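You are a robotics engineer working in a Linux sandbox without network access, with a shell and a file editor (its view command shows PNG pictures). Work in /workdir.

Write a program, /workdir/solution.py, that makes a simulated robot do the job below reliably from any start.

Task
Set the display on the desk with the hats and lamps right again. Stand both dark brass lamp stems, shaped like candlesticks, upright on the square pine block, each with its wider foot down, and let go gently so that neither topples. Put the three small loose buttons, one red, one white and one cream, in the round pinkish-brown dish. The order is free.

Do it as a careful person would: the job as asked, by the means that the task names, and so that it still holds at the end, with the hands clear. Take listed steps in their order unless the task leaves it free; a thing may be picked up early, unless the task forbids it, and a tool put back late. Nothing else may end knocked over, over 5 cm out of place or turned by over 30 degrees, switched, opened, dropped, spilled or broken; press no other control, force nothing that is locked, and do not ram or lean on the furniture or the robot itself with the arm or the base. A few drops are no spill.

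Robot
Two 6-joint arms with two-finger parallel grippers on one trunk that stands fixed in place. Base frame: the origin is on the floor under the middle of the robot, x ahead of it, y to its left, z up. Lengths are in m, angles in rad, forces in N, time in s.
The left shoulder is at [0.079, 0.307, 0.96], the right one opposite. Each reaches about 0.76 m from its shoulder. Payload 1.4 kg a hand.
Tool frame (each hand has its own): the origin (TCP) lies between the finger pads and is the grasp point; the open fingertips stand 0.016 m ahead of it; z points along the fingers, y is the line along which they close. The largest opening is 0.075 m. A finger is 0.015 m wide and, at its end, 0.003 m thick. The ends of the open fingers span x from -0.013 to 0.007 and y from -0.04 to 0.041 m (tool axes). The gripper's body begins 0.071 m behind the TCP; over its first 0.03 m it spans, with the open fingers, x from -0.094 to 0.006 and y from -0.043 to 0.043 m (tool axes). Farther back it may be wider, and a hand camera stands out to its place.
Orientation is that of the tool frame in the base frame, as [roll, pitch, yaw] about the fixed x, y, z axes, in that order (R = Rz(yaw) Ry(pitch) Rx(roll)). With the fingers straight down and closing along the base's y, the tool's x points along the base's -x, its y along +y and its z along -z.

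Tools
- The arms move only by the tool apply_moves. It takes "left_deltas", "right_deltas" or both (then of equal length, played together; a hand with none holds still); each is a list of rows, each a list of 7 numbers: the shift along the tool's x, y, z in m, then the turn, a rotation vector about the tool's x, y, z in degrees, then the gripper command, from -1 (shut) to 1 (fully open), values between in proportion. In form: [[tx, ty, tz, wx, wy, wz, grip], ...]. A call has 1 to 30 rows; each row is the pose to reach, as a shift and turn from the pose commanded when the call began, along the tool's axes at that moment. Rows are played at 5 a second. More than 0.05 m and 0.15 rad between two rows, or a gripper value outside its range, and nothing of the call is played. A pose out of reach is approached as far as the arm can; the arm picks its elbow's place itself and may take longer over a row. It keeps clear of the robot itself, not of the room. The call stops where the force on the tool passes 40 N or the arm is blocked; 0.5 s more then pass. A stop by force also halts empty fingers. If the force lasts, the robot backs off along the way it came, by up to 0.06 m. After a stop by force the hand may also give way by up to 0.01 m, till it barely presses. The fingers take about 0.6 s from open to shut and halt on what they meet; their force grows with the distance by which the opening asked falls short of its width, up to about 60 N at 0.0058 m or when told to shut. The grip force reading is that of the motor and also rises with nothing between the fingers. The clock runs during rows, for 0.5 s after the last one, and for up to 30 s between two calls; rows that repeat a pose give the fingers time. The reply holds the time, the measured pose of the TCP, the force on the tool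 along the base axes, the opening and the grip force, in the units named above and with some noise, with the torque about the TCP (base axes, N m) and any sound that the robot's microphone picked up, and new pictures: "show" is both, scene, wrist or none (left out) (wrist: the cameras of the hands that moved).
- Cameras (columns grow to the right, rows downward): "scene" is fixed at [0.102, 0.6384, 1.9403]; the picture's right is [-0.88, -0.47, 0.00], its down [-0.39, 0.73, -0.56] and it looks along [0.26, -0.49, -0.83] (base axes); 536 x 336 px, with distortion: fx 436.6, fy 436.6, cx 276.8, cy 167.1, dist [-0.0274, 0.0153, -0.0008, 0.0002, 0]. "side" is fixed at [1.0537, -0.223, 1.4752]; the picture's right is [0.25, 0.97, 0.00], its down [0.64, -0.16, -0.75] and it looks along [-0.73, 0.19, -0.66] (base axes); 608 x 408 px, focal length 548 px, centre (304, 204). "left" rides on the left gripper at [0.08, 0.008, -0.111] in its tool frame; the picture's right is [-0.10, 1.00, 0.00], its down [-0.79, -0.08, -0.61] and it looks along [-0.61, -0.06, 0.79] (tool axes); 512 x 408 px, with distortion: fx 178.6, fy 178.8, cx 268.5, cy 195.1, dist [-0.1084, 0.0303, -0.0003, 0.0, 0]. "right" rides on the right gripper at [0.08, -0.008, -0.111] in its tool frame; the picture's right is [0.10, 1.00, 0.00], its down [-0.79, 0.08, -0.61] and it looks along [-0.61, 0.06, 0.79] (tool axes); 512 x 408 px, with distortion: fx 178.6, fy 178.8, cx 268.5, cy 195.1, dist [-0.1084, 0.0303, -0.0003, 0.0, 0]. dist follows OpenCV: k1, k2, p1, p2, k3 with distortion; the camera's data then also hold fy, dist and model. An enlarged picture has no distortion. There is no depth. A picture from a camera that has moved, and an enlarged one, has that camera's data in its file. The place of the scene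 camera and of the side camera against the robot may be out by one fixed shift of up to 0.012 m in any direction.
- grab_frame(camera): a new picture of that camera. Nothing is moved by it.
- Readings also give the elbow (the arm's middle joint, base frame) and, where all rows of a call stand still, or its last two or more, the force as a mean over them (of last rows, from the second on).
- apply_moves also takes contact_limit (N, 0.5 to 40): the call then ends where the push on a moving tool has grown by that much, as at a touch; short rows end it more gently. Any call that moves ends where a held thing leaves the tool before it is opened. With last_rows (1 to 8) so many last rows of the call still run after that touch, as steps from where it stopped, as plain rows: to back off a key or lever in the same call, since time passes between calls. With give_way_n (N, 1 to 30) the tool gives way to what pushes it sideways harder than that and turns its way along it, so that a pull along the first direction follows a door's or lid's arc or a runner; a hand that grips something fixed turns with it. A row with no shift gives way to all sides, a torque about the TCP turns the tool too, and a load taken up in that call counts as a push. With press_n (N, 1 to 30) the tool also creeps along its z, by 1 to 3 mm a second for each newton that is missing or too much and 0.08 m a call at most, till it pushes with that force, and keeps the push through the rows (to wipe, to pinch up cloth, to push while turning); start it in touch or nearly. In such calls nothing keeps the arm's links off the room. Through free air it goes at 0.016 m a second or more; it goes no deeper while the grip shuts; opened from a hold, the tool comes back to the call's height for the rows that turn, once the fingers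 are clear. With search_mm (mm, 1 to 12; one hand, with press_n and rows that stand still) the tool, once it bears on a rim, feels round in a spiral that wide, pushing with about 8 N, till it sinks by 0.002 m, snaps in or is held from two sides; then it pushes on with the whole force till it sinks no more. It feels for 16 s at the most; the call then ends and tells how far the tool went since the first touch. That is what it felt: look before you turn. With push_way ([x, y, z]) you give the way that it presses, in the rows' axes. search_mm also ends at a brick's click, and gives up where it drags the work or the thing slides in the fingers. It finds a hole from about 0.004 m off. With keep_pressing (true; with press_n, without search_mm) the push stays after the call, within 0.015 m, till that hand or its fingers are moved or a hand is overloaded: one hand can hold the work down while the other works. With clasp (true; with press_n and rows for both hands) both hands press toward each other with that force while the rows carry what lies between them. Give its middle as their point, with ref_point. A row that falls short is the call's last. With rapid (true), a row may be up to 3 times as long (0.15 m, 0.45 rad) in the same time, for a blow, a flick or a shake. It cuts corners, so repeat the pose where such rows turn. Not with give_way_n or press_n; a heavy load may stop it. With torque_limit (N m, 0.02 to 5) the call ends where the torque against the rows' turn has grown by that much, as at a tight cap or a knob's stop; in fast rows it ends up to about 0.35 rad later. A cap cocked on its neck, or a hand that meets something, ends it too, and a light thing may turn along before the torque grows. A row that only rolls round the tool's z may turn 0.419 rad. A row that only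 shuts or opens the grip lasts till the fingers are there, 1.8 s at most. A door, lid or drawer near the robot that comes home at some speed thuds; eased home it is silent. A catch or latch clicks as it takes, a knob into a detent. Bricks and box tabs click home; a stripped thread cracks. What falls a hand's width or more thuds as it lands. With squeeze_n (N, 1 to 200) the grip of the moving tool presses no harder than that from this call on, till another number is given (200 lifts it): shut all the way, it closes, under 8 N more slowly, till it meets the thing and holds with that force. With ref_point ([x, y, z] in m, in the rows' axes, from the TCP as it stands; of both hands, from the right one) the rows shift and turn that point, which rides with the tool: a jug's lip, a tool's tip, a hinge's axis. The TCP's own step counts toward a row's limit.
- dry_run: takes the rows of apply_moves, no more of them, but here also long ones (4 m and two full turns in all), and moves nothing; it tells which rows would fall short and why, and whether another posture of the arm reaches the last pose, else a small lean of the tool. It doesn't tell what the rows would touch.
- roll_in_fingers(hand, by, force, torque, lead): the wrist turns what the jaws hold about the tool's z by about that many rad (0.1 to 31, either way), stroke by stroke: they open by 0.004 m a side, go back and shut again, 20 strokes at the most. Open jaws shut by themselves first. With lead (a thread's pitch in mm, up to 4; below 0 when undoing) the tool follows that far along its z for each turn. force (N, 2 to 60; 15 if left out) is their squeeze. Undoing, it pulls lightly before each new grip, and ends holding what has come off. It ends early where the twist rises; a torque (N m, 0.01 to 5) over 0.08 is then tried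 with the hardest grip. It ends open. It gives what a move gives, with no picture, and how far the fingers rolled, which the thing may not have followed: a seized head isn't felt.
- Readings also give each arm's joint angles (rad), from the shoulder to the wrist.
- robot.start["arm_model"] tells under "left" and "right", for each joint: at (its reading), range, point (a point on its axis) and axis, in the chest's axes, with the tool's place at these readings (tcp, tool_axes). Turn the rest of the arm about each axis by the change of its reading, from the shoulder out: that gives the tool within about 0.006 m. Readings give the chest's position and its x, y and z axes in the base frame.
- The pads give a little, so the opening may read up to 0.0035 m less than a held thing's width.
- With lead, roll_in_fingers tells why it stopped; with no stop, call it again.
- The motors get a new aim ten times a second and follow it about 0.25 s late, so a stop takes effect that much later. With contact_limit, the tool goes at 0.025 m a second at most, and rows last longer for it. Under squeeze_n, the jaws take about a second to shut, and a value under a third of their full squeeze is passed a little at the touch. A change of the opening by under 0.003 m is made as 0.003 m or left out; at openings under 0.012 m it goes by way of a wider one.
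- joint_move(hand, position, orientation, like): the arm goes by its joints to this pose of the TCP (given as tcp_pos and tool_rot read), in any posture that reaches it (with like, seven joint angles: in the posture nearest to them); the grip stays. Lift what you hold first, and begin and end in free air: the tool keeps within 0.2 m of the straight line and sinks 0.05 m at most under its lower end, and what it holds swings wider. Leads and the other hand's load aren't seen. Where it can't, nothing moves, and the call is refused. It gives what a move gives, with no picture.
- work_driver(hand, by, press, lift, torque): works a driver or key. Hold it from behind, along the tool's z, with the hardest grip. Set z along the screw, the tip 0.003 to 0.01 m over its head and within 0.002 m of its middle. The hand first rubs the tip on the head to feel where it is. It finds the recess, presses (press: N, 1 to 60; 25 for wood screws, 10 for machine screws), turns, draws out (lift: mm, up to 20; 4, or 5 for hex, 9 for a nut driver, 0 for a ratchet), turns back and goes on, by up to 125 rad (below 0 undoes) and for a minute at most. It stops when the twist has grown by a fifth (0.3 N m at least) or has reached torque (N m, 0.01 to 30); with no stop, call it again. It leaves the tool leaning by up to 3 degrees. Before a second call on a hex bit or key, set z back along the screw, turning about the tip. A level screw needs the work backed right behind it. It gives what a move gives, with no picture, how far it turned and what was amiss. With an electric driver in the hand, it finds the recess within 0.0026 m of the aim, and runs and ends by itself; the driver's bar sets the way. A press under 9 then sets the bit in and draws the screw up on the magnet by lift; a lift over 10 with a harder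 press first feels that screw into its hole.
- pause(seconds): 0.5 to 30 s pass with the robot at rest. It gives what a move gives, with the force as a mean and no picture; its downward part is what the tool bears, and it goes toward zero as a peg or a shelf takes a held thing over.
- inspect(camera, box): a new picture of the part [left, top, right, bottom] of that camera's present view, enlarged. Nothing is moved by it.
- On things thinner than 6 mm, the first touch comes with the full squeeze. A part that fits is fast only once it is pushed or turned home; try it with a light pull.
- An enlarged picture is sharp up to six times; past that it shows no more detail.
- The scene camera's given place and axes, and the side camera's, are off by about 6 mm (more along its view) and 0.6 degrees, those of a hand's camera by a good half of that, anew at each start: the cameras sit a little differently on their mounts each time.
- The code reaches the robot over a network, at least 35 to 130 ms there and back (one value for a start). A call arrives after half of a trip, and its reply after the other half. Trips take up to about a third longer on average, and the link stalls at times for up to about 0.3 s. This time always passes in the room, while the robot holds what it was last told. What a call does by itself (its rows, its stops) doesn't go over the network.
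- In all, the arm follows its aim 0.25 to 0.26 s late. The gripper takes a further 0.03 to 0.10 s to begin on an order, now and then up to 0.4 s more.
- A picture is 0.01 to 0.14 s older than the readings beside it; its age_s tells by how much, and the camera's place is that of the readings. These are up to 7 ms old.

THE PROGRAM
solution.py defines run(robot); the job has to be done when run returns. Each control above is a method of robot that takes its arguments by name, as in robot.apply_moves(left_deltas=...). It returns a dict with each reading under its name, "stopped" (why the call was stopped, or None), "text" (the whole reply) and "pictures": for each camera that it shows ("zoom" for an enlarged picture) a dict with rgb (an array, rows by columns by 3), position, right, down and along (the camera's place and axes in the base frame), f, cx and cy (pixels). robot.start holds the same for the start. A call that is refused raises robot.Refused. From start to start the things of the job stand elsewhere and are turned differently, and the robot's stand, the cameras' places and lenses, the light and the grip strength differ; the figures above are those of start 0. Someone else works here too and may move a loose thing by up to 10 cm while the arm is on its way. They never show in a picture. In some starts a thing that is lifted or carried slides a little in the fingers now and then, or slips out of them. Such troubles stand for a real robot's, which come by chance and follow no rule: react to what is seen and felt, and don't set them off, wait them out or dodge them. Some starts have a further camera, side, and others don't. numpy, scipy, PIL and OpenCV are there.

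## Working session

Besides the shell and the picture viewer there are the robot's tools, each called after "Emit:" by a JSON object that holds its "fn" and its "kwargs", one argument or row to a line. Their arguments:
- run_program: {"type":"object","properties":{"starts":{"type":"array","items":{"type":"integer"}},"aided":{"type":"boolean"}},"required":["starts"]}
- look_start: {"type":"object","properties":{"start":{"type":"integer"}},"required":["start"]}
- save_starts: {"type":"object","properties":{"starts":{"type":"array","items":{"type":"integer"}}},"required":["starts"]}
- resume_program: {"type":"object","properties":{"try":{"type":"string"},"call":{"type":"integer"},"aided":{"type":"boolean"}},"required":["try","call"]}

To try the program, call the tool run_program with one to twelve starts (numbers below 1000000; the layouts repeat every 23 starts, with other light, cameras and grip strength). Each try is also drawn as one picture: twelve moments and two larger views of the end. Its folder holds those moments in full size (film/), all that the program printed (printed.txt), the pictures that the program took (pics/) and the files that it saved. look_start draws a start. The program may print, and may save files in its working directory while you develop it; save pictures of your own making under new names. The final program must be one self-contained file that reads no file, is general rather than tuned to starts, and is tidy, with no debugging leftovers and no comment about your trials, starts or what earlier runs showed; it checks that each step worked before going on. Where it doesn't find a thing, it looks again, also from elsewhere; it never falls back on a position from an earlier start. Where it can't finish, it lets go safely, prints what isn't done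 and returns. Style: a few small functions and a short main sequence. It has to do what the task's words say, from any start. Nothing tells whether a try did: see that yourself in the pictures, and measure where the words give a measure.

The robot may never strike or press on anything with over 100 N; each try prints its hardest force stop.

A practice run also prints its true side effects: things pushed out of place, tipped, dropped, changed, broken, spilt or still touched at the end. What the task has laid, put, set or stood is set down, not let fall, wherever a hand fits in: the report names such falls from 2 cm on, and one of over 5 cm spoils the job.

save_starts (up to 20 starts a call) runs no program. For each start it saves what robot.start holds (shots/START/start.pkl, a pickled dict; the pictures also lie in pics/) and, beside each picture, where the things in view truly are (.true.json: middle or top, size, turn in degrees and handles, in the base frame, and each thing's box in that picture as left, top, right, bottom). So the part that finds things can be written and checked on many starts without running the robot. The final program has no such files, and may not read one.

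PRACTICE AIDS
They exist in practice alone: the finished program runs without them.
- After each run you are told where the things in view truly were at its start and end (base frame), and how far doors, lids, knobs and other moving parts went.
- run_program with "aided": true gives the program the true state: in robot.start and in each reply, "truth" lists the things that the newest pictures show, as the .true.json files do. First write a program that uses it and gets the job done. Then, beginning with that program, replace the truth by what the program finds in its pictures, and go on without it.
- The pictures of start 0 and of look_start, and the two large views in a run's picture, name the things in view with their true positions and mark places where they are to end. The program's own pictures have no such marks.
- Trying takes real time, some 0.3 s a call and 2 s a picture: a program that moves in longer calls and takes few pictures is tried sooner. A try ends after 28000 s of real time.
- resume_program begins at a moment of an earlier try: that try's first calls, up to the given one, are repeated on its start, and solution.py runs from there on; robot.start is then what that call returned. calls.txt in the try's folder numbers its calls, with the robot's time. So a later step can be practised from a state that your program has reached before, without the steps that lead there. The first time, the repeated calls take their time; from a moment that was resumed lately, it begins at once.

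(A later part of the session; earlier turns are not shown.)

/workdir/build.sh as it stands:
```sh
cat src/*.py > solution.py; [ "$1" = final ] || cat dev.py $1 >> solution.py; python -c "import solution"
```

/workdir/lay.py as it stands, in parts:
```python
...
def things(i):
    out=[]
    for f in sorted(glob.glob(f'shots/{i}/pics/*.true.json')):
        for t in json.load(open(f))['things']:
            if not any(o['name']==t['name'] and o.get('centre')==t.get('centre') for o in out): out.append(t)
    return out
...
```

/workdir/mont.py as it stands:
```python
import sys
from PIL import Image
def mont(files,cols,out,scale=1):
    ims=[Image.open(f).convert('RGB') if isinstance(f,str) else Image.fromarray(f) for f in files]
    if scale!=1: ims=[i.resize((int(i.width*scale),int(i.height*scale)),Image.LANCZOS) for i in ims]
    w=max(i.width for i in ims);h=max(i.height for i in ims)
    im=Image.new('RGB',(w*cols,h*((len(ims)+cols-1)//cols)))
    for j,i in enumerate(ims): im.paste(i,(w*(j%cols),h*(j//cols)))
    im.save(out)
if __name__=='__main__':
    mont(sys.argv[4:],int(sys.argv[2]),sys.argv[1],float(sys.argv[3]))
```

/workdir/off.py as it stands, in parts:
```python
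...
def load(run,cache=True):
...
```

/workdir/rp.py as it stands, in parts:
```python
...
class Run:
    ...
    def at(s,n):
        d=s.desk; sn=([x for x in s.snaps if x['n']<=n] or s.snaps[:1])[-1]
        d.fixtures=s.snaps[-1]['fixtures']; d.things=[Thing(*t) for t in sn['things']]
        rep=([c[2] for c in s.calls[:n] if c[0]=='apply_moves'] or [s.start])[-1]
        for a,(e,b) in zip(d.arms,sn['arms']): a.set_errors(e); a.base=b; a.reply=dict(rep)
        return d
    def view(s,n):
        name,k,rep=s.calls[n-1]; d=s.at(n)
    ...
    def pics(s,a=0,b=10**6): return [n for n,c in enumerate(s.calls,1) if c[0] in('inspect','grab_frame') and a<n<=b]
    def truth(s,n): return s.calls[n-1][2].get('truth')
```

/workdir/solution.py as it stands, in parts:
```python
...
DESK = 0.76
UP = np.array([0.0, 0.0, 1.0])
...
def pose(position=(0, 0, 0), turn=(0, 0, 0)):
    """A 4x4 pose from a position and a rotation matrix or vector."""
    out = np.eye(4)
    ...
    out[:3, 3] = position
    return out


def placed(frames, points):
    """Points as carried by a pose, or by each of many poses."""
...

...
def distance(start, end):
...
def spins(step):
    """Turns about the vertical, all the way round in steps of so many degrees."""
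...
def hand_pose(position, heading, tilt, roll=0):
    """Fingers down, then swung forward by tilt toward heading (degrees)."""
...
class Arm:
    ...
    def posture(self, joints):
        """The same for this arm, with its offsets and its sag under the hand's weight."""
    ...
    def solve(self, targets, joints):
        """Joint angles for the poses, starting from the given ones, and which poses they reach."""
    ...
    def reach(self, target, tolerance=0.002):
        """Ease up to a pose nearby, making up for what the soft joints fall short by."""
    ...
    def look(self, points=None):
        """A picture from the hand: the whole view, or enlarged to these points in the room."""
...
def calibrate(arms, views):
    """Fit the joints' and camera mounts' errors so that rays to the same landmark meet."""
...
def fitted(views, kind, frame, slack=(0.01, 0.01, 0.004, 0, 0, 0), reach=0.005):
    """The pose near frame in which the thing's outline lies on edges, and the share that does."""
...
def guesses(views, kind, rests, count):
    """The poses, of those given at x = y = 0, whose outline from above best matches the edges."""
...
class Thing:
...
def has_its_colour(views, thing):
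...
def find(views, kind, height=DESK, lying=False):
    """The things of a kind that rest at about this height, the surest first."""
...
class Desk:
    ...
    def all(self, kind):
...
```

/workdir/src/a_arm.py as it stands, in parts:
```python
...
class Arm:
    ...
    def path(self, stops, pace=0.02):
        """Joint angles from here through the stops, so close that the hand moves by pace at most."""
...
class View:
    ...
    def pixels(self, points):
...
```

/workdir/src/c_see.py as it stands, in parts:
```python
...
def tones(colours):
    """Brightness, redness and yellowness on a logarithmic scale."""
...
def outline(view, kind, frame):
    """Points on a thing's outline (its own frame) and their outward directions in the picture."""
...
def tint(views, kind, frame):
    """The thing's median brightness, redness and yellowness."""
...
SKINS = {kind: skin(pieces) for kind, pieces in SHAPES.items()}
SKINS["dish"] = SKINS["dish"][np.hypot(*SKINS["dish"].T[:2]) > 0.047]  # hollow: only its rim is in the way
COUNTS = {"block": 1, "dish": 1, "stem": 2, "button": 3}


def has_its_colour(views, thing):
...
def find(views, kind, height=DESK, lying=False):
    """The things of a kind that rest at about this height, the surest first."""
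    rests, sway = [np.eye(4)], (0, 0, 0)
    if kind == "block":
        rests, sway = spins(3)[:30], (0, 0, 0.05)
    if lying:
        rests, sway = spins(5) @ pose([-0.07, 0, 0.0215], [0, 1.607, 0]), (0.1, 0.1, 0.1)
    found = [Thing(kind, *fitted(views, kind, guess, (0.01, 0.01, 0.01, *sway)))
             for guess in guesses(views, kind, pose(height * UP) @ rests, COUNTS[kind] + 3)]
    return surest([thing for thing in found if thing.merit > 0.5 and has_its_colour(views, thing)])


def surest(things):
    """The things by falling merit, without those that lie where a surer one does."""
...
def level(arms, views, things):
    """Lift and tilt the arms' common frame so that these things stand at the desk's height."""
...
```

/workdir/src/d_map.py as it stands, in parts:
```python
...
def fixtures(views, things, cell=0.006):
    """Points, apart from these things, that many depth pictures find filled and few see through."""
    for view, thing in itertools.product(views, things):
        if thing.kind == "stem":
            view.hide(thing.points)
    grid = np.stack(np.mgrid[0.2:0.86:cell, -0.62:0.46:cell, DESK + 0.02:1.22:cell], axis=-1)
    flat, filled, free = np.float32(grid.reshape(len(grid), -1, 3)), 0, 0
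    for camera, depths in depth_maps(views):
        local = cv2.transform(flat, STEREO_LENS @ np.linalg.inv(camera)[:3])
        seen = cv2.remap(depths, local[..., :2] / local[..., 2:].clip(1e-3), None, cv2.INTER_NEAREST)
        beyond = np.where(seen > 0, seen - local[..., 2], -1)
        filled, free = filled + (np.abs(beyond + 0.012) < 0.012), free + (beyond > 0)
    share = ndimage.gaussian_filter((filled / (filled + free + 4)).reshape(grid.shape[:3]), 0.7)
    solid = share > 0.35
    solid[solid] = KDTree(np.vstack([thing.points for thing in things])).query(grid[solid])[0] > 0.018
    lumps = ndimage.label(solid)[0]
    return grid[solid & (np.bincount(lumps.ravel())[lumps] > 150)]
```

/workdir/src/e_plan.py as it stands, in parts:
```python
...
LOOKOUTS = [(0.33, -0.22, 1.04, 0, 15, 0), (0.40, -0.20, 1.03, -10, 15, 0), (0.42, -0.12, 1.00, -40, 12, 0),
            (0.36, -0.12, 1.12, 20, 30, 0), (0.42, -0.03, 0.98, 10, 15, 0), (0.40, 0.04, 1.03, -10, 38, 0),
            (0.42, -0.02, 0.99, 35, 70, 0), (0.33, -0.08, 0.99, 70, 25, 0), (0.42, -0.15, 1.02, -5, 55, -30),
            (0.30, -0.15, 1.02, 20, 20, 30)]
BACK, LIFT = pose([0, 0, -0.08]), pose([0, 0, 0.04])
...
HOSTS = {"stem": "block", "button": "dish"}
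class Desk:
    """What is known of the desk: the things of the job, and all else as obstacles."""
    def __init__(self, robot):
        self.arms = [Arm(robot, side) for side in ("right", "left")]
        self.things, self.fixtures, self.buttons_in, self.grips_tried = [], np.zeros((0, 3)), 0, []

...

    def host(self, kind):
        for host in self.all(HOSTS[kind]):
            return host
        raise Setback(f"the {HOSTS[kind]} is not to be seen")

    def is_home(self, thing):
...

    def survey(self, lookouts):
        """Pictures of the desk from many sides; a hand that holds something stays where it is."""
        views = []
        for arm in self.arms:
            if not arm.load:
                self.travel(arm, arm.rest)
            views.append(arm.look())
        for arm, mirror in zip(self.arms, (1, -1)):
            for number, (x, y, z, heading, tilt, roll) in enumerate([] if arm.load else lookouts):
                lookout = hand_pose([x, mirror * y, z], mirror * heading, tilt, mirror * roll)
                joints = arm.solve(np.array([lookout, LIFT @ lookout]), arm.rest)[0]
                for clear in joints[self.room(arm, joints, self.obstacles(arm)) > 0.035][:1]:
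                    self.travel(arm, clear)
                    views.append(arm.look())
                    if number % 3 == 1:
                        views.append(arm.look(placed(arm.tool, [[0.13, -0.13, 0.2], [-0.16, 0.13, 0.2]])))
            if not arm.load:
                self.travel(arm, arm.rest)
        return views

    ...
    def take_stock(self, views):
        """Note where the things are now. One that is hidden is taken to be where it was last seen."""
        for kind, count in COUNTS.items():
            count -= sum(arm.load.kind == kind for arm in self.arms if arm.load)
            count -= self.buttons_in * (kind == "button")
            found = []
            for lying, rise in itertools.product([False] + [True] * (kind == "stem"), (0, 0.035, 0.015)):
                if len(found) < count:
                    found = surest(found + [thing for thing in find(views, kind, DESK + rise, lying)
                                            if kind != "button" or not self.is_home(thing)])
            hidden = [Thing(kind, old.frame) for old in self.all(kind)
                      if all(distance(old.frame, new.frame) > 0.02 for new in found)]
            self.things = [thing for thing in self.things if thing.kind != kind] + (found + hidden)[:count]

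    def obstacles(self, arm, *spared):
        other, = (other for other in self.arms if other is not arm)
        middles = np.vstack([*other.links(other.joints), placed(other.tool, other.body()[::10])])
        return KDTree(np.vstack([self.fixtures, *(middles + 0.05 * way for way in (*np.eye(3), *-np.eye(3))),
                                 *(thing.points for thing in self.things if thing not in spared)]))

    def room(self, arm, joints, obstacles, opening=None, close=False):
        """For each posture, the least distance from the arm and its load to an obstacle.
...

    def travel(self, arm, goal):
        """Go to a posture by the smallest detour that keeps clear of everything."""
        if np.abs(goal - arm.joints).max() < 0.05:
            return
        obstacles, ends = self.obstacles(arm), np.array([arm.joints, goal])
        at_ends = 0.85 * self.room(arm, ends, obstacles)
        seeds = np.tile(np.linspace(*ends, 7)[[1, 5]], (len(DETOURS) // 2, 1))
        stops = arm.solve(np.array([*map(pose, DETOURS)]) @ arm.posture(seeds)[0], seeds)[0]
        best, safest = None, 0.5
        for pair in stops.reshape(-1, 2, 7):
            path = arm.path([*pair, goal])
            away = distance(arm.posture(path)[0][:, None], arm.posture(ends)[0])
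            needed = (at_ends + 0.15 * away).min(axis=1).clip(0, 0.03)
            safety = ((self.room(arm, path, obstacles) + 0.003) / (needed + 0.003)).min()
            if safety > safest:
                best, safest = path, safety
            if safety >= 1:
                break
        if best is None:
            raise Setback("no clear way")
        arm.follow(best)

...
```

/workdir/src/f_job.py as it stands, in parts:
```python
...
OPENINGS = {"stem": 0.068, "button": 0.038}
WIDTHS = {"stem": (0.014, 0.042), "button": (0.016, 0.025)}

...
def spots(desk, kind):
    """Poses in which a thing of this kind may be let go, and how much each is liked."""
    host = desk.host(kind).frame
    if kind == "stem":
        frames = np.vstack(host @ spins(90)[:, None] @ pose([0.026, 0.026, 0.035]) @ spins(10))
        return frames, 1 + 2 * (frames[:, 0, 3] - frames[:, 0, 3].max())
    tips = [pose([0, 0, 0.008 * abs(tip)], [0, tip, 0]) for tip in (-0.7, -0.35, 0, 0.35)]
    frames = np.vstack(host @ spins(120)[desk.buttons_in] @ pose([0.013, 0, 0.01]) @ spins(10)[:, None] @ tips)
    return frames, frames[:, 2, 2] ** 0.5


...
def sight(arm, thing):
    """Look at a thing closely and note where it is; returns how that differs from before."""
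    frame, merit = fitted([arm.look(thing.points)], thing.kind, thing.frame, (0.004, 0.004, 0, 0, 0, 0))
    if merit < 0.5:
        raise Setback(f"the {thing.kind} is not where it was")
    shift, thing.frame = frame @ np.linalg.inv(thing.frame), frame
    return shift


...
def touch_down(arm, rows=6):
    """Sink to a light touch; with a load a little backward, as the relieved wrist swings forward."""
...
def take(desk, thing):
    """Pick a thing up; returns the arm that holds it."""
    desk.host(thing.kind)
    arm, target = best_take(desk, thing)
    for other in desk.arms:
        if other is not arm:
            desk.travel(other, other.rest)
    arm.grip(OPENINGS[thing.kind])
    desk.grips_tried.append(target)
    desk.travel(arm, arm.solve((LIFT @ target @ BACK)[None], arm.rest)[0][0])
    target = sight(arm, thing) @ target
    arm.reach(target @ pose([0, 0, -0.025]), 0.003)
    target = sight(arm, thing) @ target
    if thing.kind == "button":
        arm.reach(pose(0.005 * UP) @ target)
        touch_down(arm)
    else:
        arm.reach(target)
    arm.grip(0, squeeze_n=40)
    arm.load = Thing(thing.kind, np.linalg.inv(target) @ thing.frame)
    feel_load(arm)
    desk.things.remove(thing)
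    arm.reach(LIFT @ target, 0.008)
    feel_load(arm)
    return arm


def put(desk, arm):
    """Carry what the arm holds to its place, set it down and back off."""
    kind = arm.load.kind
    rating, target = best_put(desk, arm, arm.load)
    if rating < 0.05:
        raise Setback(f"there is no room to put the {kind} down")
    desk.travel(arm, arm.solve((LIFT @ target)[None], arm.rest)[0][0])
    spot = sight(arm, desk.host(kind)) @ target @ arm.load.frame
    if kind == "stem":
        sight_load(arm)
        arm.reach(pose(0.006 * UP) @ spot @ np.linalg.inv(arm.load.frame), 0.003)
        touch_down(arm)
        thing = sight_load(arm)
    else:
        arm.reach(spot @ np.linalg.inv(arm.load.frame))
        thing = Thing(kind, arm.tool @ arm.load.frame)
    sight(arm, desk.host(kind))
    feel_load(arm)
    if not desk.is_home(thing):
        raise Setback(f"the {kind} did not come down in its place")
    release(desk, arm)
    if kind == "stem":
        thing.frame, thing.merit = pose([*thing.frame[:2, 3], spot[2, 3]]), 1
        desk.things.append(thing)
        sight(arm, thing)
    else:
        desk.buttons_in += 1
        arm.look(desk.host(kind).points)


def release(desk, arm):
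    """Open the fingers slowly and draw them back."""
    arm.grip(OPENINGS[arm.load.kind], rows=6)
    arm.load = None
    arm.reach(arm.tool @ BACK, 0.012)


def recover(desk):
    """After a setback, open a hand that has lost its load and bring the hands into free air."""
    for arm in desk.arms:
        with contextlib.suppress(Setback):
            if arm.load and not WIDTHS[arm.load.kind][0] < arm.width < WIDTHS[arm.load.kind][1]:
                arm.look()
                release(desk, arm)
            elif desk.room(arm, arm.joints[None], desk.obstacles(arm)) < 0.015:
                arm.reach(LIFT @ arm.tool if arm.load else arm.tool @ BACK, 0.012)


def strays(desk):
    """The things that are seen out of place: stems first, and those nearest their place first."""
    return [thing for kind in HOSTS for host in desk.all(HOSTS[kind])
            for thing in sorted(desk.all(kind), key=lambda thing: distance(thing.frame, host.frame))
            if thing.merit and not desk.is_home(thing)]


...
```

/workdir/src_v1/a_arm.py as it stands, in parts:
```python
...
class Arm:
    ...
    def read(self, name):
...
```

```bash
cd /workdir && ls runs && cat rp.py t17.py t20.py pics.py dishtrack.py
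```

```text
003_start3
004_start3
004_start4
004_start5
005_start3
006_start0
006_start1
006_start11
006_start14
006_start15
006_start21
006_start4
006_start7
007_start3
008_start0
008_start11
008_start14
008_start15
"""replay helpers for runs with log.pkl=(start,calls,snaps)"""
from off import *
from t7 import topview
from t11 import ht
class Run:
    def __init__(s,run):
        s.name=run; s.start,s.calls,s.snaps=pickle.load(open(run+'/log.pkl','rb')); s.desk=Desk(s); s.at(10**6)
    def at(s,n):
        d=s.desk; sn=([x for x in s.snaps if x['n']<=n] or s.snaps[:1])[-1]
        d.fixtures=s.snaps[-1]['fixtures']; d.things=[Thing(*t) for t in sn['things']]
        rep=([c[2] for c in s.calls[:n] if c[0]=='apply_moves'] or [s.start])[-1]
        for a,(e,b) in zip(d.arms,sn['arms']): a.set_errors(e); a.base=b; a.reply=dict(rep)
        return d
    def view(s,n):
        name,k,rep=s.calls[n-1]; d=s.at(n)
        return View([a for a in d.arms if a.side==k['camera']][0],list(rep['pictures'].values())[0])
    def pics(s,a=0,b=10**6): return [n for n,c in enumerate(s.calls,1) if c[0] in('inspect','grab_frame') and a<n<=b]
    def truth(s,n): return s.calls[n-1][2].get('truth')
from t11 import *
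def quick(n):
    run=f'runs/006_start{n}'; cf=f'cache/q{n}.pkl'
    if not os.path.exists(cf):
        d,views,T=mkdesk(run); pickle.dump((d.fixtures,[(t.kind,t.frame) for t in d.things],[(a.errors,a.base) for a in d.arms],d.arms[0].robot.start),open(cf,'wb'))
    fx,th,ar,start=pickle.load(open(cf,'rb'))
    class R: pass
    R.start=start; d=Desk(R); d.fixtures=fx; d.things=[Thing(*t) for t in th]
    for a,(e,b) in zip(d.arms,ar): a.set_errors(e); a.base=b; a.reply=dict(start)
    return d
if __name__=='__main__':
  for n in map(int,sys.argv[1:]):
    d=quick(n); b=min(d.all('button'),key=lambda t:t.frame[1,3]); d.things=[t for t in d.things if t.kind in('dish','block')]
    print(n,b.frame[:2,3])
    for tilt in (-40,-35,-30,-20,30,40,45,50):
        o=f'{tilt:4d} '
        for arm in d.arms:
            hold=hand_pose([0,0,0],0,tilt)@pose([-np.clip(tilt / 3000, -0.006, 0.006) + 0.001, 0, -0.016])
            tg=pose(b.frame[:3,3])@SPINS@hold; j,ok=arm.solve(tg,arm.rest); tree=d.obstacles(arm)
            r=tree.query(placed(tg,hand_skin(.04)))[0].min(1)
            o+=''.join(str(min(9,int(x*200))) if k else '.' for x,k in zip(r,ok))+'  '
        print(o,''.join(str(min(9,int(x*200))) for x in r))
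from rp import *
import re
for run in ('runs/007_start3','runs/008_start0','runs/008_start15'):
    r=Run(run); L=open(run+'/log.txt').read().split('\n')
    for i,l in enumerate(L):
        if 'best_take button' in l: tz=float(re.search(r'\[(.*?)\]',l)[1].split()[2]); print('\n',l.split(']')[1][:18],end='')
        if 'fitted button' in l or 'fitted dish' in l:
            k=l.split()[1]; v=r.view(int(L[i-1].split()[0])); th=min(r.desk.all(k),key=lambda t:np.linalg.norm(v.pixels(t.frame[:3,3])-[256,204]))
            f,m=fitted([v],k,th.frame,(.004,.004,.003,0,0,0)); print(f' {k[0]} {(f[:3,3]-[*th.frame[:2,3],DESK])*1000//1} {m:.2f}',end='')
            if k=='button': z0=th.frame[2,3]*1000-760
        if 'take/' in l and '_down' in l: print('  touch',round(float(re.search(r'\[(.*?)\]',l)[1].split()[2])-tz+z0,1),end='')
import sys,pickle,numpy as np,cv2
from mont import mont
start,calls,snaps=pickle.load(open(sys.argv[1]+'/log.pkl','rb')); ims=[]
for n in map(int,sys.argv[2:]):
    for p in calls[n-1][2]['pictures'].values():
        im=cv2.resize(p['rgb'][::-1,::-1],(480,382),interpolation=cv2.INTER_AREA); cv2.putText(im,str(n),(5,20),0,.7,(0,255,0),2); ims.append(im)
mont(ims,3,'pics/m.png')
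import sys,pickle,numpy as np
for run in sys.argv[1:]:
    start,calls,snaps=pickle.load(open(run+'/log.pkl','rb')); last={}
    for n,(name,k,rep) in enumerate(calls,1):
        for t in rep.get('truth') or []:
            if any(w in t['name'] for w in('stem','button')): continue
            c=np.array(t['centre']); l=last.setdefault(t['name'],c)
            if np.linalg.norm(c-l)>.0025: print(run,n,t['name'],(c-l)*1000); last[t['name']]=c
```

```bash
cd /workdir && cat > t21.py <<'EOF'
from rp import *
import solution as S, time
for run in sys.argv[1:]:
    r=Run(run); L=open(run+'/log.txt').read().split('\n')
    ns=[int(l.split()[0]) for l in L if l[:1].isdigit()]
    last=max(ns); views=[r.view(n) for n in r.pics(last)]
    d=r.at(10**6); dish=d.all('dish')[0]
    t=time.time()
    f=[Thing('button',*fitted(views,'button',g,(.01,.01,.01,0,0,0))) for g in guesses(views,'button',[pose([0,0,DESK])],9)]
    print(run,len(views),'survey:',[(round(float(distance(b.frame,dish.frame)),3),round(b.frame[2,3]-DESK,3),round(b.merit,2),bool(has_its_colour(views,b))) for b in f],time.time()-t)
    # close views after release
    for i,l in enumerate(L):
        if 'release/reach' in l and 'release' not in L[i+1] and 'w3' in l:
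            n=int(l.split()[0])+1; v=r.view(n); dish=r.desk.all('dish')[0]
            print('   ',n,[(round(float(distance(b.frame,dish.frame)),3),round(b.frame[2,3]-DESK,3),round(b.merit,2)) for b in find([v],'button',DESK+.004)])
EOF
OMP_NUM_THREADS=1 python t21.py runs/007_start3 runs/008_start0 runs/008_start15 2>&1 | sed 's/np.float64//g'
```

```text
Traceback (most recent call last):
  File "/workdir/t21.py", line 9, in <module>
    f=[Thing('button',*fitted(views,'button',g,(.01,.01,.01,0,0,0))) for g in guesses(views,'button',[pose([0,0,DESK])],9)]
                                                                              ~~~~~~~^^^^^^^^^^^^^^^^^^^^^^^^^^^^^^^^^^^^^
  File "/workdir/src/c_see.py", line 111, in guesses
    scores.append(fftconvolve(field / seen_by, pattern / np.abs(pattern).sum(), "same").real)
                              ~~~~~~^~~~~~~~~
ZeroDivisionError: float division by zero
```

```bash
cd /workdir && tail -30 runs/007_start3/log.txt | cut -c1-200; cat off.py | head -20
```

```text
178 295s take/reach r 2 [ 517.8 -268.4  775.5] h-20 t9.6 l-0.4 w38.4 g0 [-6 -1  1] 
179 296s take/reach r 2 [ 519.4 -268.   775.2] h-20 t9.9 l-0.1 w38.4 g0 [-2  0  0] 
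180 297s take/reach r 2 [ 519.7 -268.   775.9] h-20 t9.9 l-0.1 w38.4 g0 [-3  1  0] 
   reach miss [ 0.2 -0.2 -1.7] [-0.1  0.1  0.1] (5s)
181 298s take/press_down r 6 [ 522.9 -267.8  773.1] h-20 t10.8 l0.3 w38.4 g0 [2 0 4] 
182      true red button [ 503. -276.  762.] tilt 0
183 300s take/grip r 3 [ 523.2 -268.6  773.1] h-20 t10.9 l0.4 w20.2 g35 [-1  0  4] 
184      true red button [ 503. -276.  763.] tilt 0
185 302s take/reach r 4 [ 513.4 -269.2  782.4] h-20 t8.6 l-0.6 w19.2 g35 [ 0  1 -2] 
186 303s take/reach r 3 [ 518.  -269.   806.1] h-20 t9.5 l-0.3 w19.2 g35 [ 1  1 -1] 
187 304s take/reach r 2 [ 520.  -267.8  815.6] h-20 t10.1 l0.0 w19.2 g35 [ 1  0 -2] 
   reach miss [ 0.5 -0.  -0.1] [-0.  -0.1  0. ] (7s)
188 307s put/travel r 10 [ 510.2 -132.4  835.1] h-20 t12.0 l1.5 w19.2 g35 [-1  0  1] 
189      true red button [ 491. -142.  823.] tilt 2
   fitted dish shift [-0.7  1.7  0. ] turn [0. 0. 0.] m0.88 (0s)
190 309s put/reach r 5 [ 509.2 -133.2  799. ] h-20 t11.3 l0.6 w19.2 g35 [ 0 -1  1] 
191 310s put/reach r 2 [ 506.1 -132.2  787.7] h-20 t11.0 l0.3 w19.2 g34 [ 0 -1  1] 
192 311s put/reach r 2 [ 505.2 -131.4  784. ] h-20 t10.9 l0.2 w19.2 g35 [-5 -4  2] 
   reach miss [-0.1  0.1  0.6] [-0.1  0.1  0. ] (7s)
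193      true eam button [ 507. -134.  766.] tilt 0
194 313s put/grip r 8 [ 505.6 -130.7  782.8] h-20 t11.0 l0.4 w38.1 g0 [2 1 1] 
195      true eam button [ 506. -136.  766.] tilt 0
196 315s put/reach r 6 [ 490.  -130.5  821. ] h-20 t9.6 l-0.8 w38.1 g0 [-1 -1 -2] 
197 316s put/reach r 4 [ 492.7 -124.5  847.7] h-20 t10.4 l0.1 w38.1 g0 [ 0 -1 -2] 
198 317s put/reach r 2 [ 492.4 -125.6  861.6] h-20 t11.2 l0.8 w38.1 g0 [ 2  1 -1] 
   reach miss [1.4 1.2 2.7] [ 0.3 -0.5 -0.2] (6s)
199      true red button [ 484. -143.  769.] tilt 14
200 322s _run_code/travel r 17 [ 330.5 -273.5  995.9] h1 t5.9 l1.8 w38.1 g0 [4 1 1] 
201 323s _run_code/travel l 4 [305.  408.6 996.8] h-1 t1.6 l2.0 w67.5 g0 [1 0 1] 
real 609.4971029758453
import pickle,time,sys,glob,os
import numpy as np
np.set_printoptions(precision=2,suppress=True,linewidth=200)
for f in sorted(glob.glob('/workdir/src/*.py')): exec(compile(open(f).read(),f,'exec'))
from mont import mont
def load(run,cache=True):
    start,log=pickle.load(open(f'{run}/log.pkl','rb'))
    class R: pass
    R.start=start
    arms={s:Arm(R,s) for s in('right','left')}; views=[]
    for side,reply,pic in [(s,start,start['pictures'][s]) for s in arms]+log:
        arms[side].reply=reply; views.append(View(arms[side],pic))
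    cf='cache/'+os.path.basename(run)+'.pkl'
    if cache and os.path.exists(cf):
        for a,e in zip(arms.values(),pickle.load(open(cf,'rb'))): a.set_errors(e)
        for v in views: v.locate()
    else:
        t=time.time(); q=calibrate(list(arms.values()),views); print(run,q,round(time.time()-t))
        os.makedirs('cache',exist_ok=True); pickle.dump([a.errors for a in arms.values()],open(cf,'wb'))
    return arms,views,start.get('truth')
```

```bash
cd /workdir && OMP_NUM_THREADS=1 python t21.py runs/008_start0 runs/008_start15 2>&1 | sed 's/np.float64//g'
```

```text
runs/008_start0 16 survey: [(0.02, (0.002), (0.75), True), (0.013, (0.004), (0.79), True), (0.018, (0.004), (0.81), True), (0.178, (-0.003), (0.65), False), (0.028, (0.002), (0.48), False), (0.117, (-0.001), (0.44), False), (0.144, (-0.003), (0.51), False), (0.291, (0.003), (0.49), True), (0.219, (0.001), (0.55), False)] 0.7909891605377197
    130 [(0.013, (0.003), (0.97))]
    154 [(0.012, (0.002), (0.95)), (0.014, (0.003), (0.95)), (0.046, (0.019), (0.53))]
    183 [(0.041, (0.01), (0.99)), (0.022, (0.009), (0.98)), (0.022, (-0.001), (0.94))]
runs/008_start15 16 survey: [(0.018, (0.003), (0.71), True), (0.015, (0.003), (0.67), True), (0.015, (0.003), (0.66), True), (0.182, (0.0), (0.52), True), (0.133, (0.004), (0.37), True), (0.655, (0.004), (0.62), False), (0.411, (0.001), (0.37), True), (0.181, (-0.003), (0.36), False), (0.118, (0.001), (0.4), False)] 0.7378952503204346
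    195 [(0.015, (0.006), (0.93))]
    221 [(0.021, (0.01), (0.94)), (0.012, (0.008), (0.91))]
    253 [(0.032, (0.015), (0.96)), (0.021, (0.012), (0.94)), (0.039, (0.008), (0.92))]
```

```bash
cd /workdir && grep -h take_stock runs/008*/log.txt | sed 's/\[[^]]*\]//g; s/up1.00//g' | cut -c1-200
python - <<'EOF'
import re
p='src/e_plan.py'; s=open(p).read()
a=s.index('    def survey(self'); b=s.index('    def obstacles(self')
s=s[:a]+'''    def park(self, arm):
        if not arm.load:
            with contextlib.suppress(Setback):
                self.travel(arm, arm.posture(arm.rest)[0])

    def survey(self, lookouts, attempt):
        """Pictures of the desk from many sides, from other places at each attempt.
        A hand that holds something stays where it is."""
        views, aside = [], pose([0.025 * np.sin(2 * attempt), 0.04 * np.sin(attempt), 0])
        for arm in self.arms:
            self.park(arm)
            views.append(arm.look())
        for arm, mirror in zip(self.arms, (1, -1)):
            for number, (x, y, z, heading, tilt, roll) in enumerate([] if arm.load else lookouts):
                lookout = aside @ hand_pose([x, mirror * y, z], mirror * heading, tilt, mirror * roll)
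                choices = np.array([lookout, LIFT @ lookout])
                for clear in choices[self.room(arm, arm.solve(choices, arm.rest)[0], self.obstacles(arm)) > 0.035][:1]:
                    with contextlib.suppress(Setback):
                        self.travel(arm, clear)
                    views.append(arm.look())
                    if number % 3 == 1:
                        views.append(arm.look(placed(arm.tool, [[0.13, -0.13, 0.2], [-0.16, 0.13, 0.2]])))
            self.park(arm)
        return views

    def explore(self):
        """Calibrate the arms, find the things and map what stands round them."""
        for attempt in range(3):
            views, self.things = self.survey(LOOKOUTS, -attempt), []
            calibrate(self.arms, views)
            for kinds in (["block"], ["block", "stem", "button"]):
                if found := [thing for kind in kinds for thing in find(views, kind)[:COUNTS[kind]]]:
                    level(self.arms, views, found)
            self.take_stock(views)
            if len(self.things) == sum(COUNTS.values()):
                break
        self.fixtures = fixtures(views, self.things)

    def take_stock(self, views):
        """Note where the things are now. One that is hidden is taken to be where it was last seen."""
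        for kind, count in COUNTS.items():
            count -= sum(arm.load.kind == kind for arm in self.arms if arm.load)
            found = []
            for lying, rise in itertools.product([False] + [True] * (kind == "stem"), (0, 0.035, 0.015)):
                if len(found) < count:
                    found = surest(found + find(views, kind, DESK + rise, lying))
            hidden = [Thing(kind, old.frame) for old in self.all(kind)
                      if all(distance(old.frame, new.frame) > 0.015 for new in found)]
            self.things = [thing for thing in self.things if thing.kind != kind] + (found + hidden)[:count]

'''+s[b:]
s=s.replace('''        self.things, self.fixtures, self.buttons_in, self.grips_tried = [], np.zeros((0, 3)), 0, []''','''        self.things, self.fixtures, self.grips_tried = [], np.zeros((0, 3)), []''')
s=s.replace('''    def travel(self, arm, goal):
        """Go to a posture by the smallest detour that keeps clear of everything."""
''','''    def travel(self, arm, target):
        """Bring the hand to a pose by the smallest detour that keeps clear of everything."""
        goal = arm.solve(target[None], arm.rest)[0][0]
''')
open(p,'w').write(s)

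p='src/f_job.py'; s=open(p).read()
s=s.replace('desk.travel(other, other.rest)','desk.park(other)')
s=s.replace('desk.travel(arm, arm.solve((LIFT @ target @ BACK)[None], arm.rest)[0][0])','desk.travel(arm, LIFT @ target @ BACK)')
s=s.replace('desk.travel(arm, arm.solve((LIFT @ target)[None], arm.rest)[0][0])','desk.travel(arm, LIFT @ target)')
s=s.replace('''    frames = np.vstack(host @ spins(120)[desk.buttons_in] @ pose([0.013, 0, 0.01]) @ spins(10)[:, None] @ tips)
''','''    third = spins(120)[sum(map(desk.is_home, desk.all(kind)))]
    frames = np.vstack(host @ third @ pose([0.013, 0, 0.01]) @ spins(10)[:, None] @ tips)
''')
s=s.replace('''    frame, merit = fitted([arm.look(thing.points)], thing.kind, thing.frame, (0.004, 0.004, 0, 0, 0, 0))
    if merit < 0.5:
''','''    slack = (0.004, 0.004, 0.002 * (thing.kind == "button"), 0, 0, 0)
    frame, thing.merit = fitted([arm.look(thing.points)], thing.kind, thing.frame, slack)
    if thing.merit < LEAST_MERITS[thing.kind]:
''')
a=s.index('    release(desk, arm)\n    if kind == "stem":'); b=s.index('def release(')
s=s[:a]+'''    release(arm)
    thing.frame = pose([*thing.frame[:2, 3], spot[2, 3] if kind == "stem" else DESK + 0.004])
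    desk.things.append(thing)
    sight(arm, thing)


'''+s[b:]
s=s.replace('def release(desk, arm)','def release(arm)').replace('''                arm.look()
                release(desk, arm)''','''                release(arm)''')
a=s.index('def strays(')
s=s[:a]+'''def put_back(desk, arm):
    """Set down a load that cannot be delivered, if possible where it was taken from."""
    with contextlib.suppress(Setback):
        desk.travel(arm, LIFT @ desk.grips_tried[-1])
        arm.reach(pose(0.006 * UP) @ desk.grips_tried[-1], 0.003)
    with contextlib.suppress(Setback):
        touch_down(arm, rows=30)
    with contextlib.suppress(Setback):
        release(arm)
    desk.park(arm)


def strays(desk):
    """The things that are seen out of place: stems first, and those nearest their place first."""
    return [thing for kind in HOSTS for host in desk.all(HOSTS[kind])
            for thing in sorted(desk.all(kind), key=lambda thing: distance(thing.frame, host.frame))
            if thing.merit and not desk.is_home(thing)]


def undone(desk):
    """What is left to do. A stem has to be seen standing; a button may be hidden in the dish."""
    home = {kind: sum(desk.is_home(thing) for thing in desk.all(kind) if thing.merit or kind == "button")
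            for kind in HOSTS}
    return [f"{home[kind]} of {COUNTS[kind]} {kind}s are in place at the {host}"
            for kind, host in HOSTS.items() if home[kind] < COUNTS[kind]]


def run(robot):
    desk = Desk(robot)
    desk.explore()
    for attempt in range(10):
        try:
            for arm in desk.laden():
                put(desk, arm)
            for thing in strays(desk)[::-1 if attempt % 4 == 3 else 1]:
                put(desk, take(desk, thing))
        except Setback as setback:
            print(f"Looking again: {setback}")
            recover(desk)
        desk.take_stock(desk.survey(LOOKOUTS[attempt % 2::2], attempt))
        if not undone(desk):
            return
    for arm in desk.laden():
        put_back(desk, arm)
    print("Not done: only", " and ".join(undone(desk)))
'''
s=s.replace('"button": (0.016, 0.025)','"button": (0.0012, 0.025)')
open(p,'w').write(s)

p='src/e_plan.py'; s=open(p).read()
s=s.replace('''    def host(self, kind):''','''    def laden(self):
        return [arm for arm in self.arms if arm.load]

    def host(self, kind):''').replace('for arm in self.arms if arm.load)','for arm in self.laden())')
open(p,'w').write(s)
p='src/c_see.py'; s=open(p).read()
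s=s.replace('''COUNTS = {"block": 1, "dish": 1, "stem": 2, "button": 3}
''','''COUNTS = {"block": 1, "dish": 1, "stem": 2, "button": 3}
LEAST_MERITS = {"block": 0.5, "dish": 0.5, "stem": 0.47, "button": 0.58}
''').replace('thing.merit > 0.5 and','thing.merit > LEAST_MERITS[kind] and')
open(p,'w').write(s)
p='src/d_map.py'; s=open(p).read()
s=s.replace('''    solid[solid] = KDTree(np.vstack([thing.points for thing in things])).query(grid[solid])[0] > 0.018
''','''    for thing in things:
        solid[solid] = KDTree(thing.points).query(grid[solid], distance_upper_bound=0.02)[0] > 0.018
''')
open(p,'w').write(s)
EOF
sh build.sh && grep -n "buttons_in" solution.py; echo ok
```

```text
   take_stock block   m0.83; dish   m0.77; stem   m0.79; stem   m0.73; button   m0.85; button   m0.83; button   m0.74 (11s)
   take_stock block   m0.81; dish   m0.75; stem   m0.75; stem   m0.75 (4s)
   take_stock block   m0.75; dish   m0.68; stem   m0.81; stem   m0.64; button   m0.86; button   m0.72; button   m0.61 (11s)
   take_stock block   m0.77; dish   m0.78; stem   m0.74; stem   m0.70; button   m0.80; button   m0.76; button   m0.64 (13s)
   take_stock block   m0.79; dish   m0.74; stem   m0.68; button   m0.81; button   m0.72; button   m0.59 (2s)
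   take_stock block   m0.86; dish   m0.80; stem   m0.72; button   m0.86; button   m0.86; button   m0.65 (2s)
   take_stock block   m0.80; dish   m0.77; stem   m0.69; button   m0.78; button   m0.73; button   m0.60 (2s)
   take_stock block   m0.85; dish   m0.81; stem   m0.73; button   m0.87; button   m0.86; button   m0.65 (2s)
   take_stock block   m0.79; dish   m0.77; stem   m0.69; button   m0.80; button   m0.78; button   m0.61 (2s)
   take_stock block   m0.84; dish   m0.80; stem   m0.72; button   m0.85; button   m0.85; button   m0.63 (2s)
   take_stock block   m0.66; dish   m0.63; stem   m0.74; stem   m0.55; button   m0.77; button   m0.76; button   m0.69 (12s)
   take_stock block   m0.61; dish   m0.61; stem   m0.67; stem   m0.54; button   m0.76; button   m0.72; button   m0.68 (5s)
   take_stock block   m0.62; dish   m0.57; stem   m0.66; stem   m0.64; button   m0.76; button   m0.68; button   m0.66 (5s)
   take_stock block   m0.59; dish   m0.58; stem   m0.63; stem   m0.62 (3s)
ok
```

```bash
cd /workdir && cat t11.py | head -30; cat > t22.py <<'EOF'
"""true and phantom merits in every recorded survey"""
from rp import *
import itertools
def surveys(r):
    L=open(r.name+'/log.txt').read().split('\n'); logged={int(l.split()[0]) for l in L if l[:1].isdigit()}
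    out=[];cur=[]
    for n in range(1,len(r.calls)+1):
        if n in logged:
            if len(cur)>5: out.append(cur)
            cur=[]
        elif r.calls[n-1][0] in('inspect','grab_frame'): cur.append(n)
    return out+([cur] if len(cur)>5 else [])
if __name__=='__main__':
  for run in sys.argv[1:]:
    r=Run(run); S=surveys(r)
    for ns in ([S[0],S[-1]] if len(S)>1 else S):
        d=r.at(ns[-1]+1); known=list(d.things); views=[r.view(n) for n in ns]
        print(run,ns[0],len(ns))
        for kind in COUNTS:
            f=[]
            for lying,rise in itertools.product([False]+[True]*(kind=='stem'),(0,.035,.015) if kind in HOSTS else [0]):
                rests,sway=[np.eye(4)],(0,0,0)
                if kind=='block': rests,sway=spins(3)[:30],(0,0,.05)
                if lying: rests,sway=spins(5)@pose([-0.07,0,0.0215],[0,1.607,0]),(.1,.1,.1)
                f+=[Thing(kind,*fitted(views,kind,g,(.01,.01,.01,*sway))) for g in guesses(views,kind,pose((DESK+rise)*UP)@rests,COUNTS[kind]+3)]
            f=[t for t in surest(f) if t.merit>.3 and has_its_colour(views,t)][:COUNTS[kind]+2]
            print('  ',kind,' '.join(f"{'T' if any(distance(t.frame,k.frame)<.01 for k in known if k.kind==kind) else 'p'}{'L' if t.frame[2,2]<.5 else ''}{t.merit:.2f}"+(str(tint(views,kind,t.frame).round(1)) if kind in HOSTS else '') for t in f))
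EOF
OMP_NUM_THREADS=1 python t22.py runs/007_start3 runs/008_start*
```

```text
from off import *
import off
from t7 import topview
def mkdesk(run):
    arms,views,T=load(run); d=Desk.__new__(Desk); d.arms=list(arms.values())
    for a in d.arms: a.reply=dict(a.robot.start)
    b0=d.arms[0].base
    for kinds in (["block"], ["block", "stem", "button"]):
        level(d.arms, views, [thing for kind in kinds for thing in find(views, kind)])
    d.take_stock(views)
    cf='cache/'+os.path.basename(run)
    if not os.path.exists(cf+'_solid.pkl'):
        t=time.time(); pickle.dump(solids(views),open(cf+'_solid.pkl','wb')); print('solids',time.time()-t)
    P=pickle.load(open(cf+'_solid.pkl','rb'))
    d.fixtures=P[KDTree(np.vstack([t.points for t in d.things])).query(P)[0]>.025]
    return d,views,T
def ht(T):
    y=T[:3,1];h=np.arctan2(-y[0],y[1]);f=np.array([np.cos(h),np.sin(h),0])
    return round(np.degrees(h)),round(np.degrees(np.arctan2(T[:3,2]@f,-T[2,2])))
if __name__=='__main__':
  def follow(self,path,**k):
    print(f'[{len(path)} z{self.posture(path)[0][:,2,3].max():.2f} r{d.room(self,path,d.obstacles(self)).min()*1000:.0f}]',end='');self.reply[self.side+'_joint angles']=path[-1]
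  Arm.follow=follow; ims=[]
  for run in sorted(glob.glob('runs/006_*'))[int(sys.argv[1])::2]:
    d,views,T=mkdesk(run); print(run,[t.kind for t in d.things]); block,=d.all('block')
    ims.append(topview(np.vstack([d.fixtures]+[t.points for t in d.things]),2))
    for th in sorted(d.all("stem"), key=lambda stem: distance(stem.frame, block.frame)) + d.all("button"):
      try:
        t=time.time(); arm,tg=best_take(d,th); print('  ',th.kind,th.frame[:2,3],arm.side,ht(tg),d.rate(arm,tg[None],OPENINGS[th.kind],th),round(time.time()-t),end='s ')
        for o in d.arms:
runs/007_start3 2 26
   block T0.67 p0.35
   dish T0.70 p0.30
   stem T0.74[3.  0.6 0.6] T0.63[4.1 0.4 0.8] pL0.54[ 3.   0.1 -0. ] pL0.50[ 2.9  0.1 -0. ]
   button T0.79[5.4 0.2 0.2] T0.71[5.  0.2 0.2] T0.60[3.8 2.9 0.5] p0.52[3.9 2.3 0.7] p0.44[4.8 0.2 0.6]
runs/008_start0 1 28
   block T0.82 p0.42 p0.40
   dish T0.77 p0.60 p0.38
   stem T0.79[3.  0.5 0.6] T0.73[4.1 0.3 0.8] pL0.56[ 2.9  0.  -0.1] pL0.54[ 2.9  0.  -0.1]
   button T0.85[5.1 0.1 0.2] T0.83[4.9 0.3 0.5] T0.74[ 4.4  2.6 -0. ] p0.51[4.9 0.1 0.6] p0.51[5.  0.1 0.6]
runs/008_start0 185 16
   block T0.80 p0.62 p0.56
   dish T0.75 p0.64 p0.40
   stem T0.75[3.1 0.5 0.6] T0.75[3.1 0.5 0.6] pL0.57[ 2.9  0.  -0.1] pL0.55[ 3.   0.1 -0. ]
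   button p0.81[5.4 0.1 0.2] p0.79[5.6 0.  0. ] p0.75[ 4.5  3.  -0.2] p0.54[5.2 0.1 0.2] p0.50[4.6 0.2 0.2]
runs/008_start11 1 28
   block T0.75 p0.35 p0.32
   dish T0.69 p0.50
   stem T0.82[3.  0.6 0.7] T0.64[4.2 0.3 0.7] pL0.42[4.1 0.9 0.6] pL0.40[3.6 0.7 0.6]
   button T0.86[5.  0.3 0.4] T0.72[5.1 0.2 0.2] T0.61[3.8 3.2 0.4] p0.56[5.  0.3 0.2] p0.53[4.9 0.4 0.4]
runs/008_start14 1 27
   block T0.77 p0.38
   dish T0.78 p0.53 p0.32
   stem T0.74[3.  0.6 0.6] T0.70[4.1 0.4 0.8] pL0.48[ 3.   0.1 -0.1] p0.46[3.2 0.7 0.6]
   button T0.80[5.  0.2 0.2] T0.76[4.8 0.4 0.5] T0.65[3.8 3.1 0.4] p0.57[4.7 0.3 0.4] p0.52[4.8 0.2 0.6]
runs/008_start14 153 8
   block T0.77 p0.46 p0.42
   dish T0.80 p0.43 p0.41
   stem T0.73[4.2 0.4 0.9] p0.55[4.1 0.4 0.8] pL0.55[3.5 0.6 0.4] pL0.51[4.  0.6 0.4]
   button T0.85[5.1 0.2 0.2] T0.85[4.9 0.4 0.5] p0.68[4.8 0.4 0.5] T0.65[4.7 0.3 0.8] p0.60[5.1 0.5 0.3]
runs/008_start15 1 28
   block T0.66 p0.31
   dish T0.63 p0.34
   stem T0.74[3.  0.4 0.6] T0.56[3.8 0.3 0.7] pL0.43[3.3 0.1 0.2] pL0.42[3.4 0.2 0.4]
   button T0.78[5.1 0.1 0.1] T0.76[ 5.5 -0.   0.1] T0.69[3.7 2.7 0.4] p0.62[4.7 0.1 0.5] p0.48[5.  0.5 0.4]
runs/008_start15 255 16
   block T0.59 p0.37 p0.37
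   dish T0.58 p0.30
   stem T0.63[3.1 0.4 0.6] T0.62[3.  0.4 0.5] pL0.39[3.1 0.  0. ] p0.38[3.1 0.5 0.6]
   button p0.71[ 4.5  2.4 -0.2] p0.67[5.4 0.  0. ] p0.66[ 5.4 -0.  -0. ] p0.56[ 5.3  0.  -0. ] p0.52[4.8 0.5 0.4]
```

```bash
cd /workdir && cat > t23.py <<'EOF'
"""cache survey views + candidates"""
from t22 import *
def cands(views):
    out={}
    for kind in COUNTS:
        f=[]
        for lying,rise in itertools.product([False]+[True]*(kind=='stem'),(0,.035) if kind in HOSTS else [0]):
            rests,sway=[np.eye(4)],(0,0,0)
            if kind=='block': rests,sway=spins(3)[:30],(0,0,.05)
            if lying: rests,sway=spins(5)@pose([-0.07,0,0.0215],[0,1.607,0]),(.1,.1,.1)
            f+=[Thing(kind,*fitted(views,kind,g,(.01,.01,.01,*sway))) for g in guesses(views,kind,pose((DESK+rise)*UP)@rests,COUNTS[kind]+3)]
        out[kind]=[(t.frame,t.merit) for t in surest(f) if t.merit>.2]
    return out
def allsurveys(runs):
  for run in runs:
    r=Run(run); S=surveys(r)
    for ns in ([S[0],S[-1]] if len(S)>1 else S):
        d=r.at(ns[-1]+1); views=[r.view(n) for n in ns]; cf=f'cache/c_{os.path.basename(run)}_{ns[0]}.pkl'
        if not os.path.exists(cf): pickle.dump(cands(views),open(cf,'wb'))
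        T={t['name']:t for n in ns for t in r.truth(n) or []}
        C=pickle.load(open(cf,'rb')); off=C['block'][0][0][:2,3]-[t for n,t in T.items() if 'block' in n and 'pine' in n][0]['centre'][:2]
        lab={k:[any(k in n and np.linalg.norm(placed(f,SKINS[k]).mean(0)[:2]-off-t['centre'][:2])<.015 and abs(placed(f,SKINS[k]).mean(0)[2]-t['centre'][2])<.016 for n,t in T.items()) for f,m in c] for k,c in C.items()}
        yield run,ns[0],views,C,lab
def stats(views,kind,frame):
    ori=[];sg=[]
    for v in views:
        p,n=outline(v,kind,frame)
        if len(p)<8: continue
        if not hasattr(v,'G'): v.G=np.stack(np.gradient(cv2.GaussianBlur(tones(v.rgb.astype(np.float32)),(0,0),.8),axis=(1,0)),-1)
        s=v.pixels(placed(frame,p)).astype(np.float32)[None]
        g=np.stack([cv2.remap(v.G[...,i].copy(),s,None,cv2.INTER_LINEAR)[0] for i in(0,1)],-1)
        gn=(g*n[:,None]).sum(2); tot=(g**2).sum((1,2))
        ori.append((2*(gn**2).sum(1)-tot)/(tot+.04**2)); sg.append(gn/np.sqrt(tot+.04**2)[:,None])
    return np.concatenate(ori).mean(), np.linalg.norm(np.vstack(sg).mean(0))
if __name__=='__main__':
  for run,n,views,C,lab in allsurveys(sys.argv[1:]):
    print(run,n)
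    for k,c in C.items():
        a=np.array([(m,*stats(views,k,f)) for f,m in c]); l=np.array(lab[k]); ok=np.array([has_its_colour(views,Thing(k,f)) for f,m in c])
        print('  ',k,l.sum(),'true min',a[l].min(0) if l.any() else None,'phantom max',a[~l&ok].max(0) if (~l&ok).any() else None)
EOF
OMP_NUM_THREADS=1 python t23.py runs/007_start3 runs/008_start*
```

```text
Traceback (most recent call last):
  File "/workdir/t23.py", line 36, in <module>
    for run,n,views,C,lab in allsurveys(sys.argv[1:]):
                             ~~~~~~~~~~^^^^^^^^^^^^^^
  File "/workdir/t23.py", line 21, in allsurveys
    C=pickle.load(open(cf,'rb')); off=C['block'][0][0][:2,3]-[t for n,t in T.items() if 'block' in n and 'pine' in n][0]['centre'][:2]
                                                             ~~~~~~~~~~~~~~~~~~~~~~~~~~~~~~~~~~~~~~~~~~~~~~~~~~~~~~~~^^^
IndexError: list index out of range
```

```bash
cd /workdir && python -c "
import pickle
s,c,_=pickle.load(open('runs/008_start0/log.pkl','rb'))
for t in s['truth']: print(t)
" | cut -c1-220
```

```text
{'name': 'tarnished brass stem', 'centre': [0.59, 0.148, 0.832], 'size': [0.044, 0.042, 0.145], 'yaw': -65.0, 'tilt': 0, 'foot_top_z': [0.76, 0.905]}
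{'name': 'pine lamp plinth', 'centre': [0.491, 0.032, 0.777], 'size': [0.13, 0.13, 0.035], 'yaw': -135.0, 'tilt': 0, 'foot_top_z': [0.76, 0.795]}
{'name': 'tarnished brass stem', 'centre': [0.466, -0.209, 0.832], 'size': [0.044, 0.042, 0.145], 'yaw': -137.0, 'tilt': 0, 'foot_top_z': [0.76, 0.905]}
{'name': 'red button', 'centre': [0.53, -0.218, 0.762], 'size': [0.022, 0.022, 0.005], 'yaw': -161.0, 'tilt': 0, 'foot_top_z': [0.76, 0.765]}
{'name': 'pin dish', 'centre': [0.525, -0.097, 0.772], 'size': [0.1, 0.1, 0.024], 'yaw': -135.0, 'tilt': 0, 'foot_top_z': [0.76, 0.784]}
{'name': 'white button', 'centre': [0.598, -0.197, 0.762], 'size': [0.022, 0.022, 0.005], 'yaw': -165.0, 'tilt': 0, 'foot_top_z': [0.76, 0.765]}
{'name': 'cream button', 'centre': [0.564, -0.331, 0.762], 'size': [0.022, 0.022, 0.005], 'yaw': -92.0, 'tilt': 0, 'foot_top_z': [0.76, 0.765]}
{'name': 'needle book', 'centre': [0.403, -0.092, 0.767], 'size': [0.12, 0.09, 0.014], 'yaw': -125.0, 'tilt': 0, 'foot_top_z': [0.76, 0.774]}
{'name': 'sketch pad', 'centre': [0.382, -0.608, 0.959], 'size': [0.2, 0.26, 0.018], 'yaw': -127.0, 'tilt': 0, 'foot_top_z': [0.95, 0.968]}
{'name': 'candle bulb', 'centre': [0.689, -0.038, 1.107], 'size': [0.034, 0.033, 0.083], 'yaw': -135.0, 'tilt': 0, 'foot_top_z': [1.065, 1.148]}
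{'name': 'black felt cloche', 'centre': [0.714, -0.262, 0.835], 'size': [0.2, 0.2, 0.15], 'yaw': -135.0, 'tilt': 0, 'foot_top_z': [0.76, 0.91]}
```

```bash
cd /workdir && sed -i "s/if 'block' in n and 'pine' in n/if 'pine' in n/" t23.py && OMP_NUM_THREADS=1 python t23.py runs/007_start3 runs/008_start*
```

```text
runs/007_start3 2
   block 0 true min None phantom max [0.67 0.81 0.76]
   dish 1 true min [0.7  0.72 0.21] phantom max [0.3  0.34 0.4 ]
   stem 1 true min [0.63 0.67 0.35] phantom max [0.74 0.78 0.84]
   button 3 true min [0.6  0.7  0.71] phantom max [0.4  0.41 0.4 ]
runs/008_start0 1
   block 0 true min None phantom max [0.82 0.83 0.77]
   dish 1 true min [0.77 0.71 0.21] phantom max [0.6  0.37 0.3 ]
   stem 1 true min [0.73 0.7  0.34] phantom max [0.79 0.78 0.8 ]
   button 3 true min [0.74 0.58 0.69] phantom max [0.51 0.45 0.42]
runs/008_start0 185
   block 0 true min None phantom max [0.8  0.68 0.55]
   dish 1 true min [0.75 0.76 0.29] phantom max [0.64 0.3  0.36]
   stem 1 true min [0.75 0.68 0.59] phantom max [0.75 0.73 0.74]
   button 3 true min [0.75 0.62 0.67] phantom max [0.54 0.35 0.27]
runs/008_start11 1
   block 0 true min None phantom max [0.75 0.82 0.72]
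   dish 1 true min [0.69 0.68 0.22] phantom max [0.5  0.46 0.57]
   stem 1 true min [0.64 0.62 0.23] phantom max [0.82 0.83 0.87]
   button 3 true min [0.61 0.7  0.77] phantom max [0.53 0.46 0.61]
runs/008_start14 1
   block 0 true min None phantom max [0.77 0.82 0.77]
   dish 1 true min [0.78 0.77 0.28] phantom max [0.53 0.31 0.35]
   stem 1 true min [0.7  0.68 0.41] phantom max [0.74 0.69 0.77]
   button 3 true min [0.65 0.62 0.68] phantom max [0.52 0.49 0.48]
runs/008_start14 153
   block 0 true min None phantom max [0.77 0.75 0.74]
   dish 1 true min [0.8  0.79 0.25] phantom max [0.43 0.32 0.3 ]
   stem 1 true min [0.72 0.68 0.46] phantom max [0.55 0.39 0.36]
   button 2 true min [0.85 0.88 0.95] phantom max [0.63 0.64 0.59]
runs/008_start15 1
   block 0 true min None phantom max [0.66 0.82 0.74]
   dish 1 true min [0.63 0.71 0.26] phantom max [0.34 0.41 0.52]
   stem 1 true min [0.56 0.58 0.3 ] phantom max [0.74 0.86 0.9 ]
   button 3 true min [0.69 0.83 0.93] phantom max [0.62 0.62 0.76]
runs/008_start15 255
   block 0 true min None phantom max [0.59 0.64 0.48]
   dish 1 true min [0.58 0.57 0.23] phantom max [0.3  0.44 0.54]
   stem 1 true min [0.62 0.73 0.76] phantom max [0.63 0.72 0.67]
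   button 3 true min [0.66 0.54 0.61] phantom max [0.52 0.34 0.48]
```

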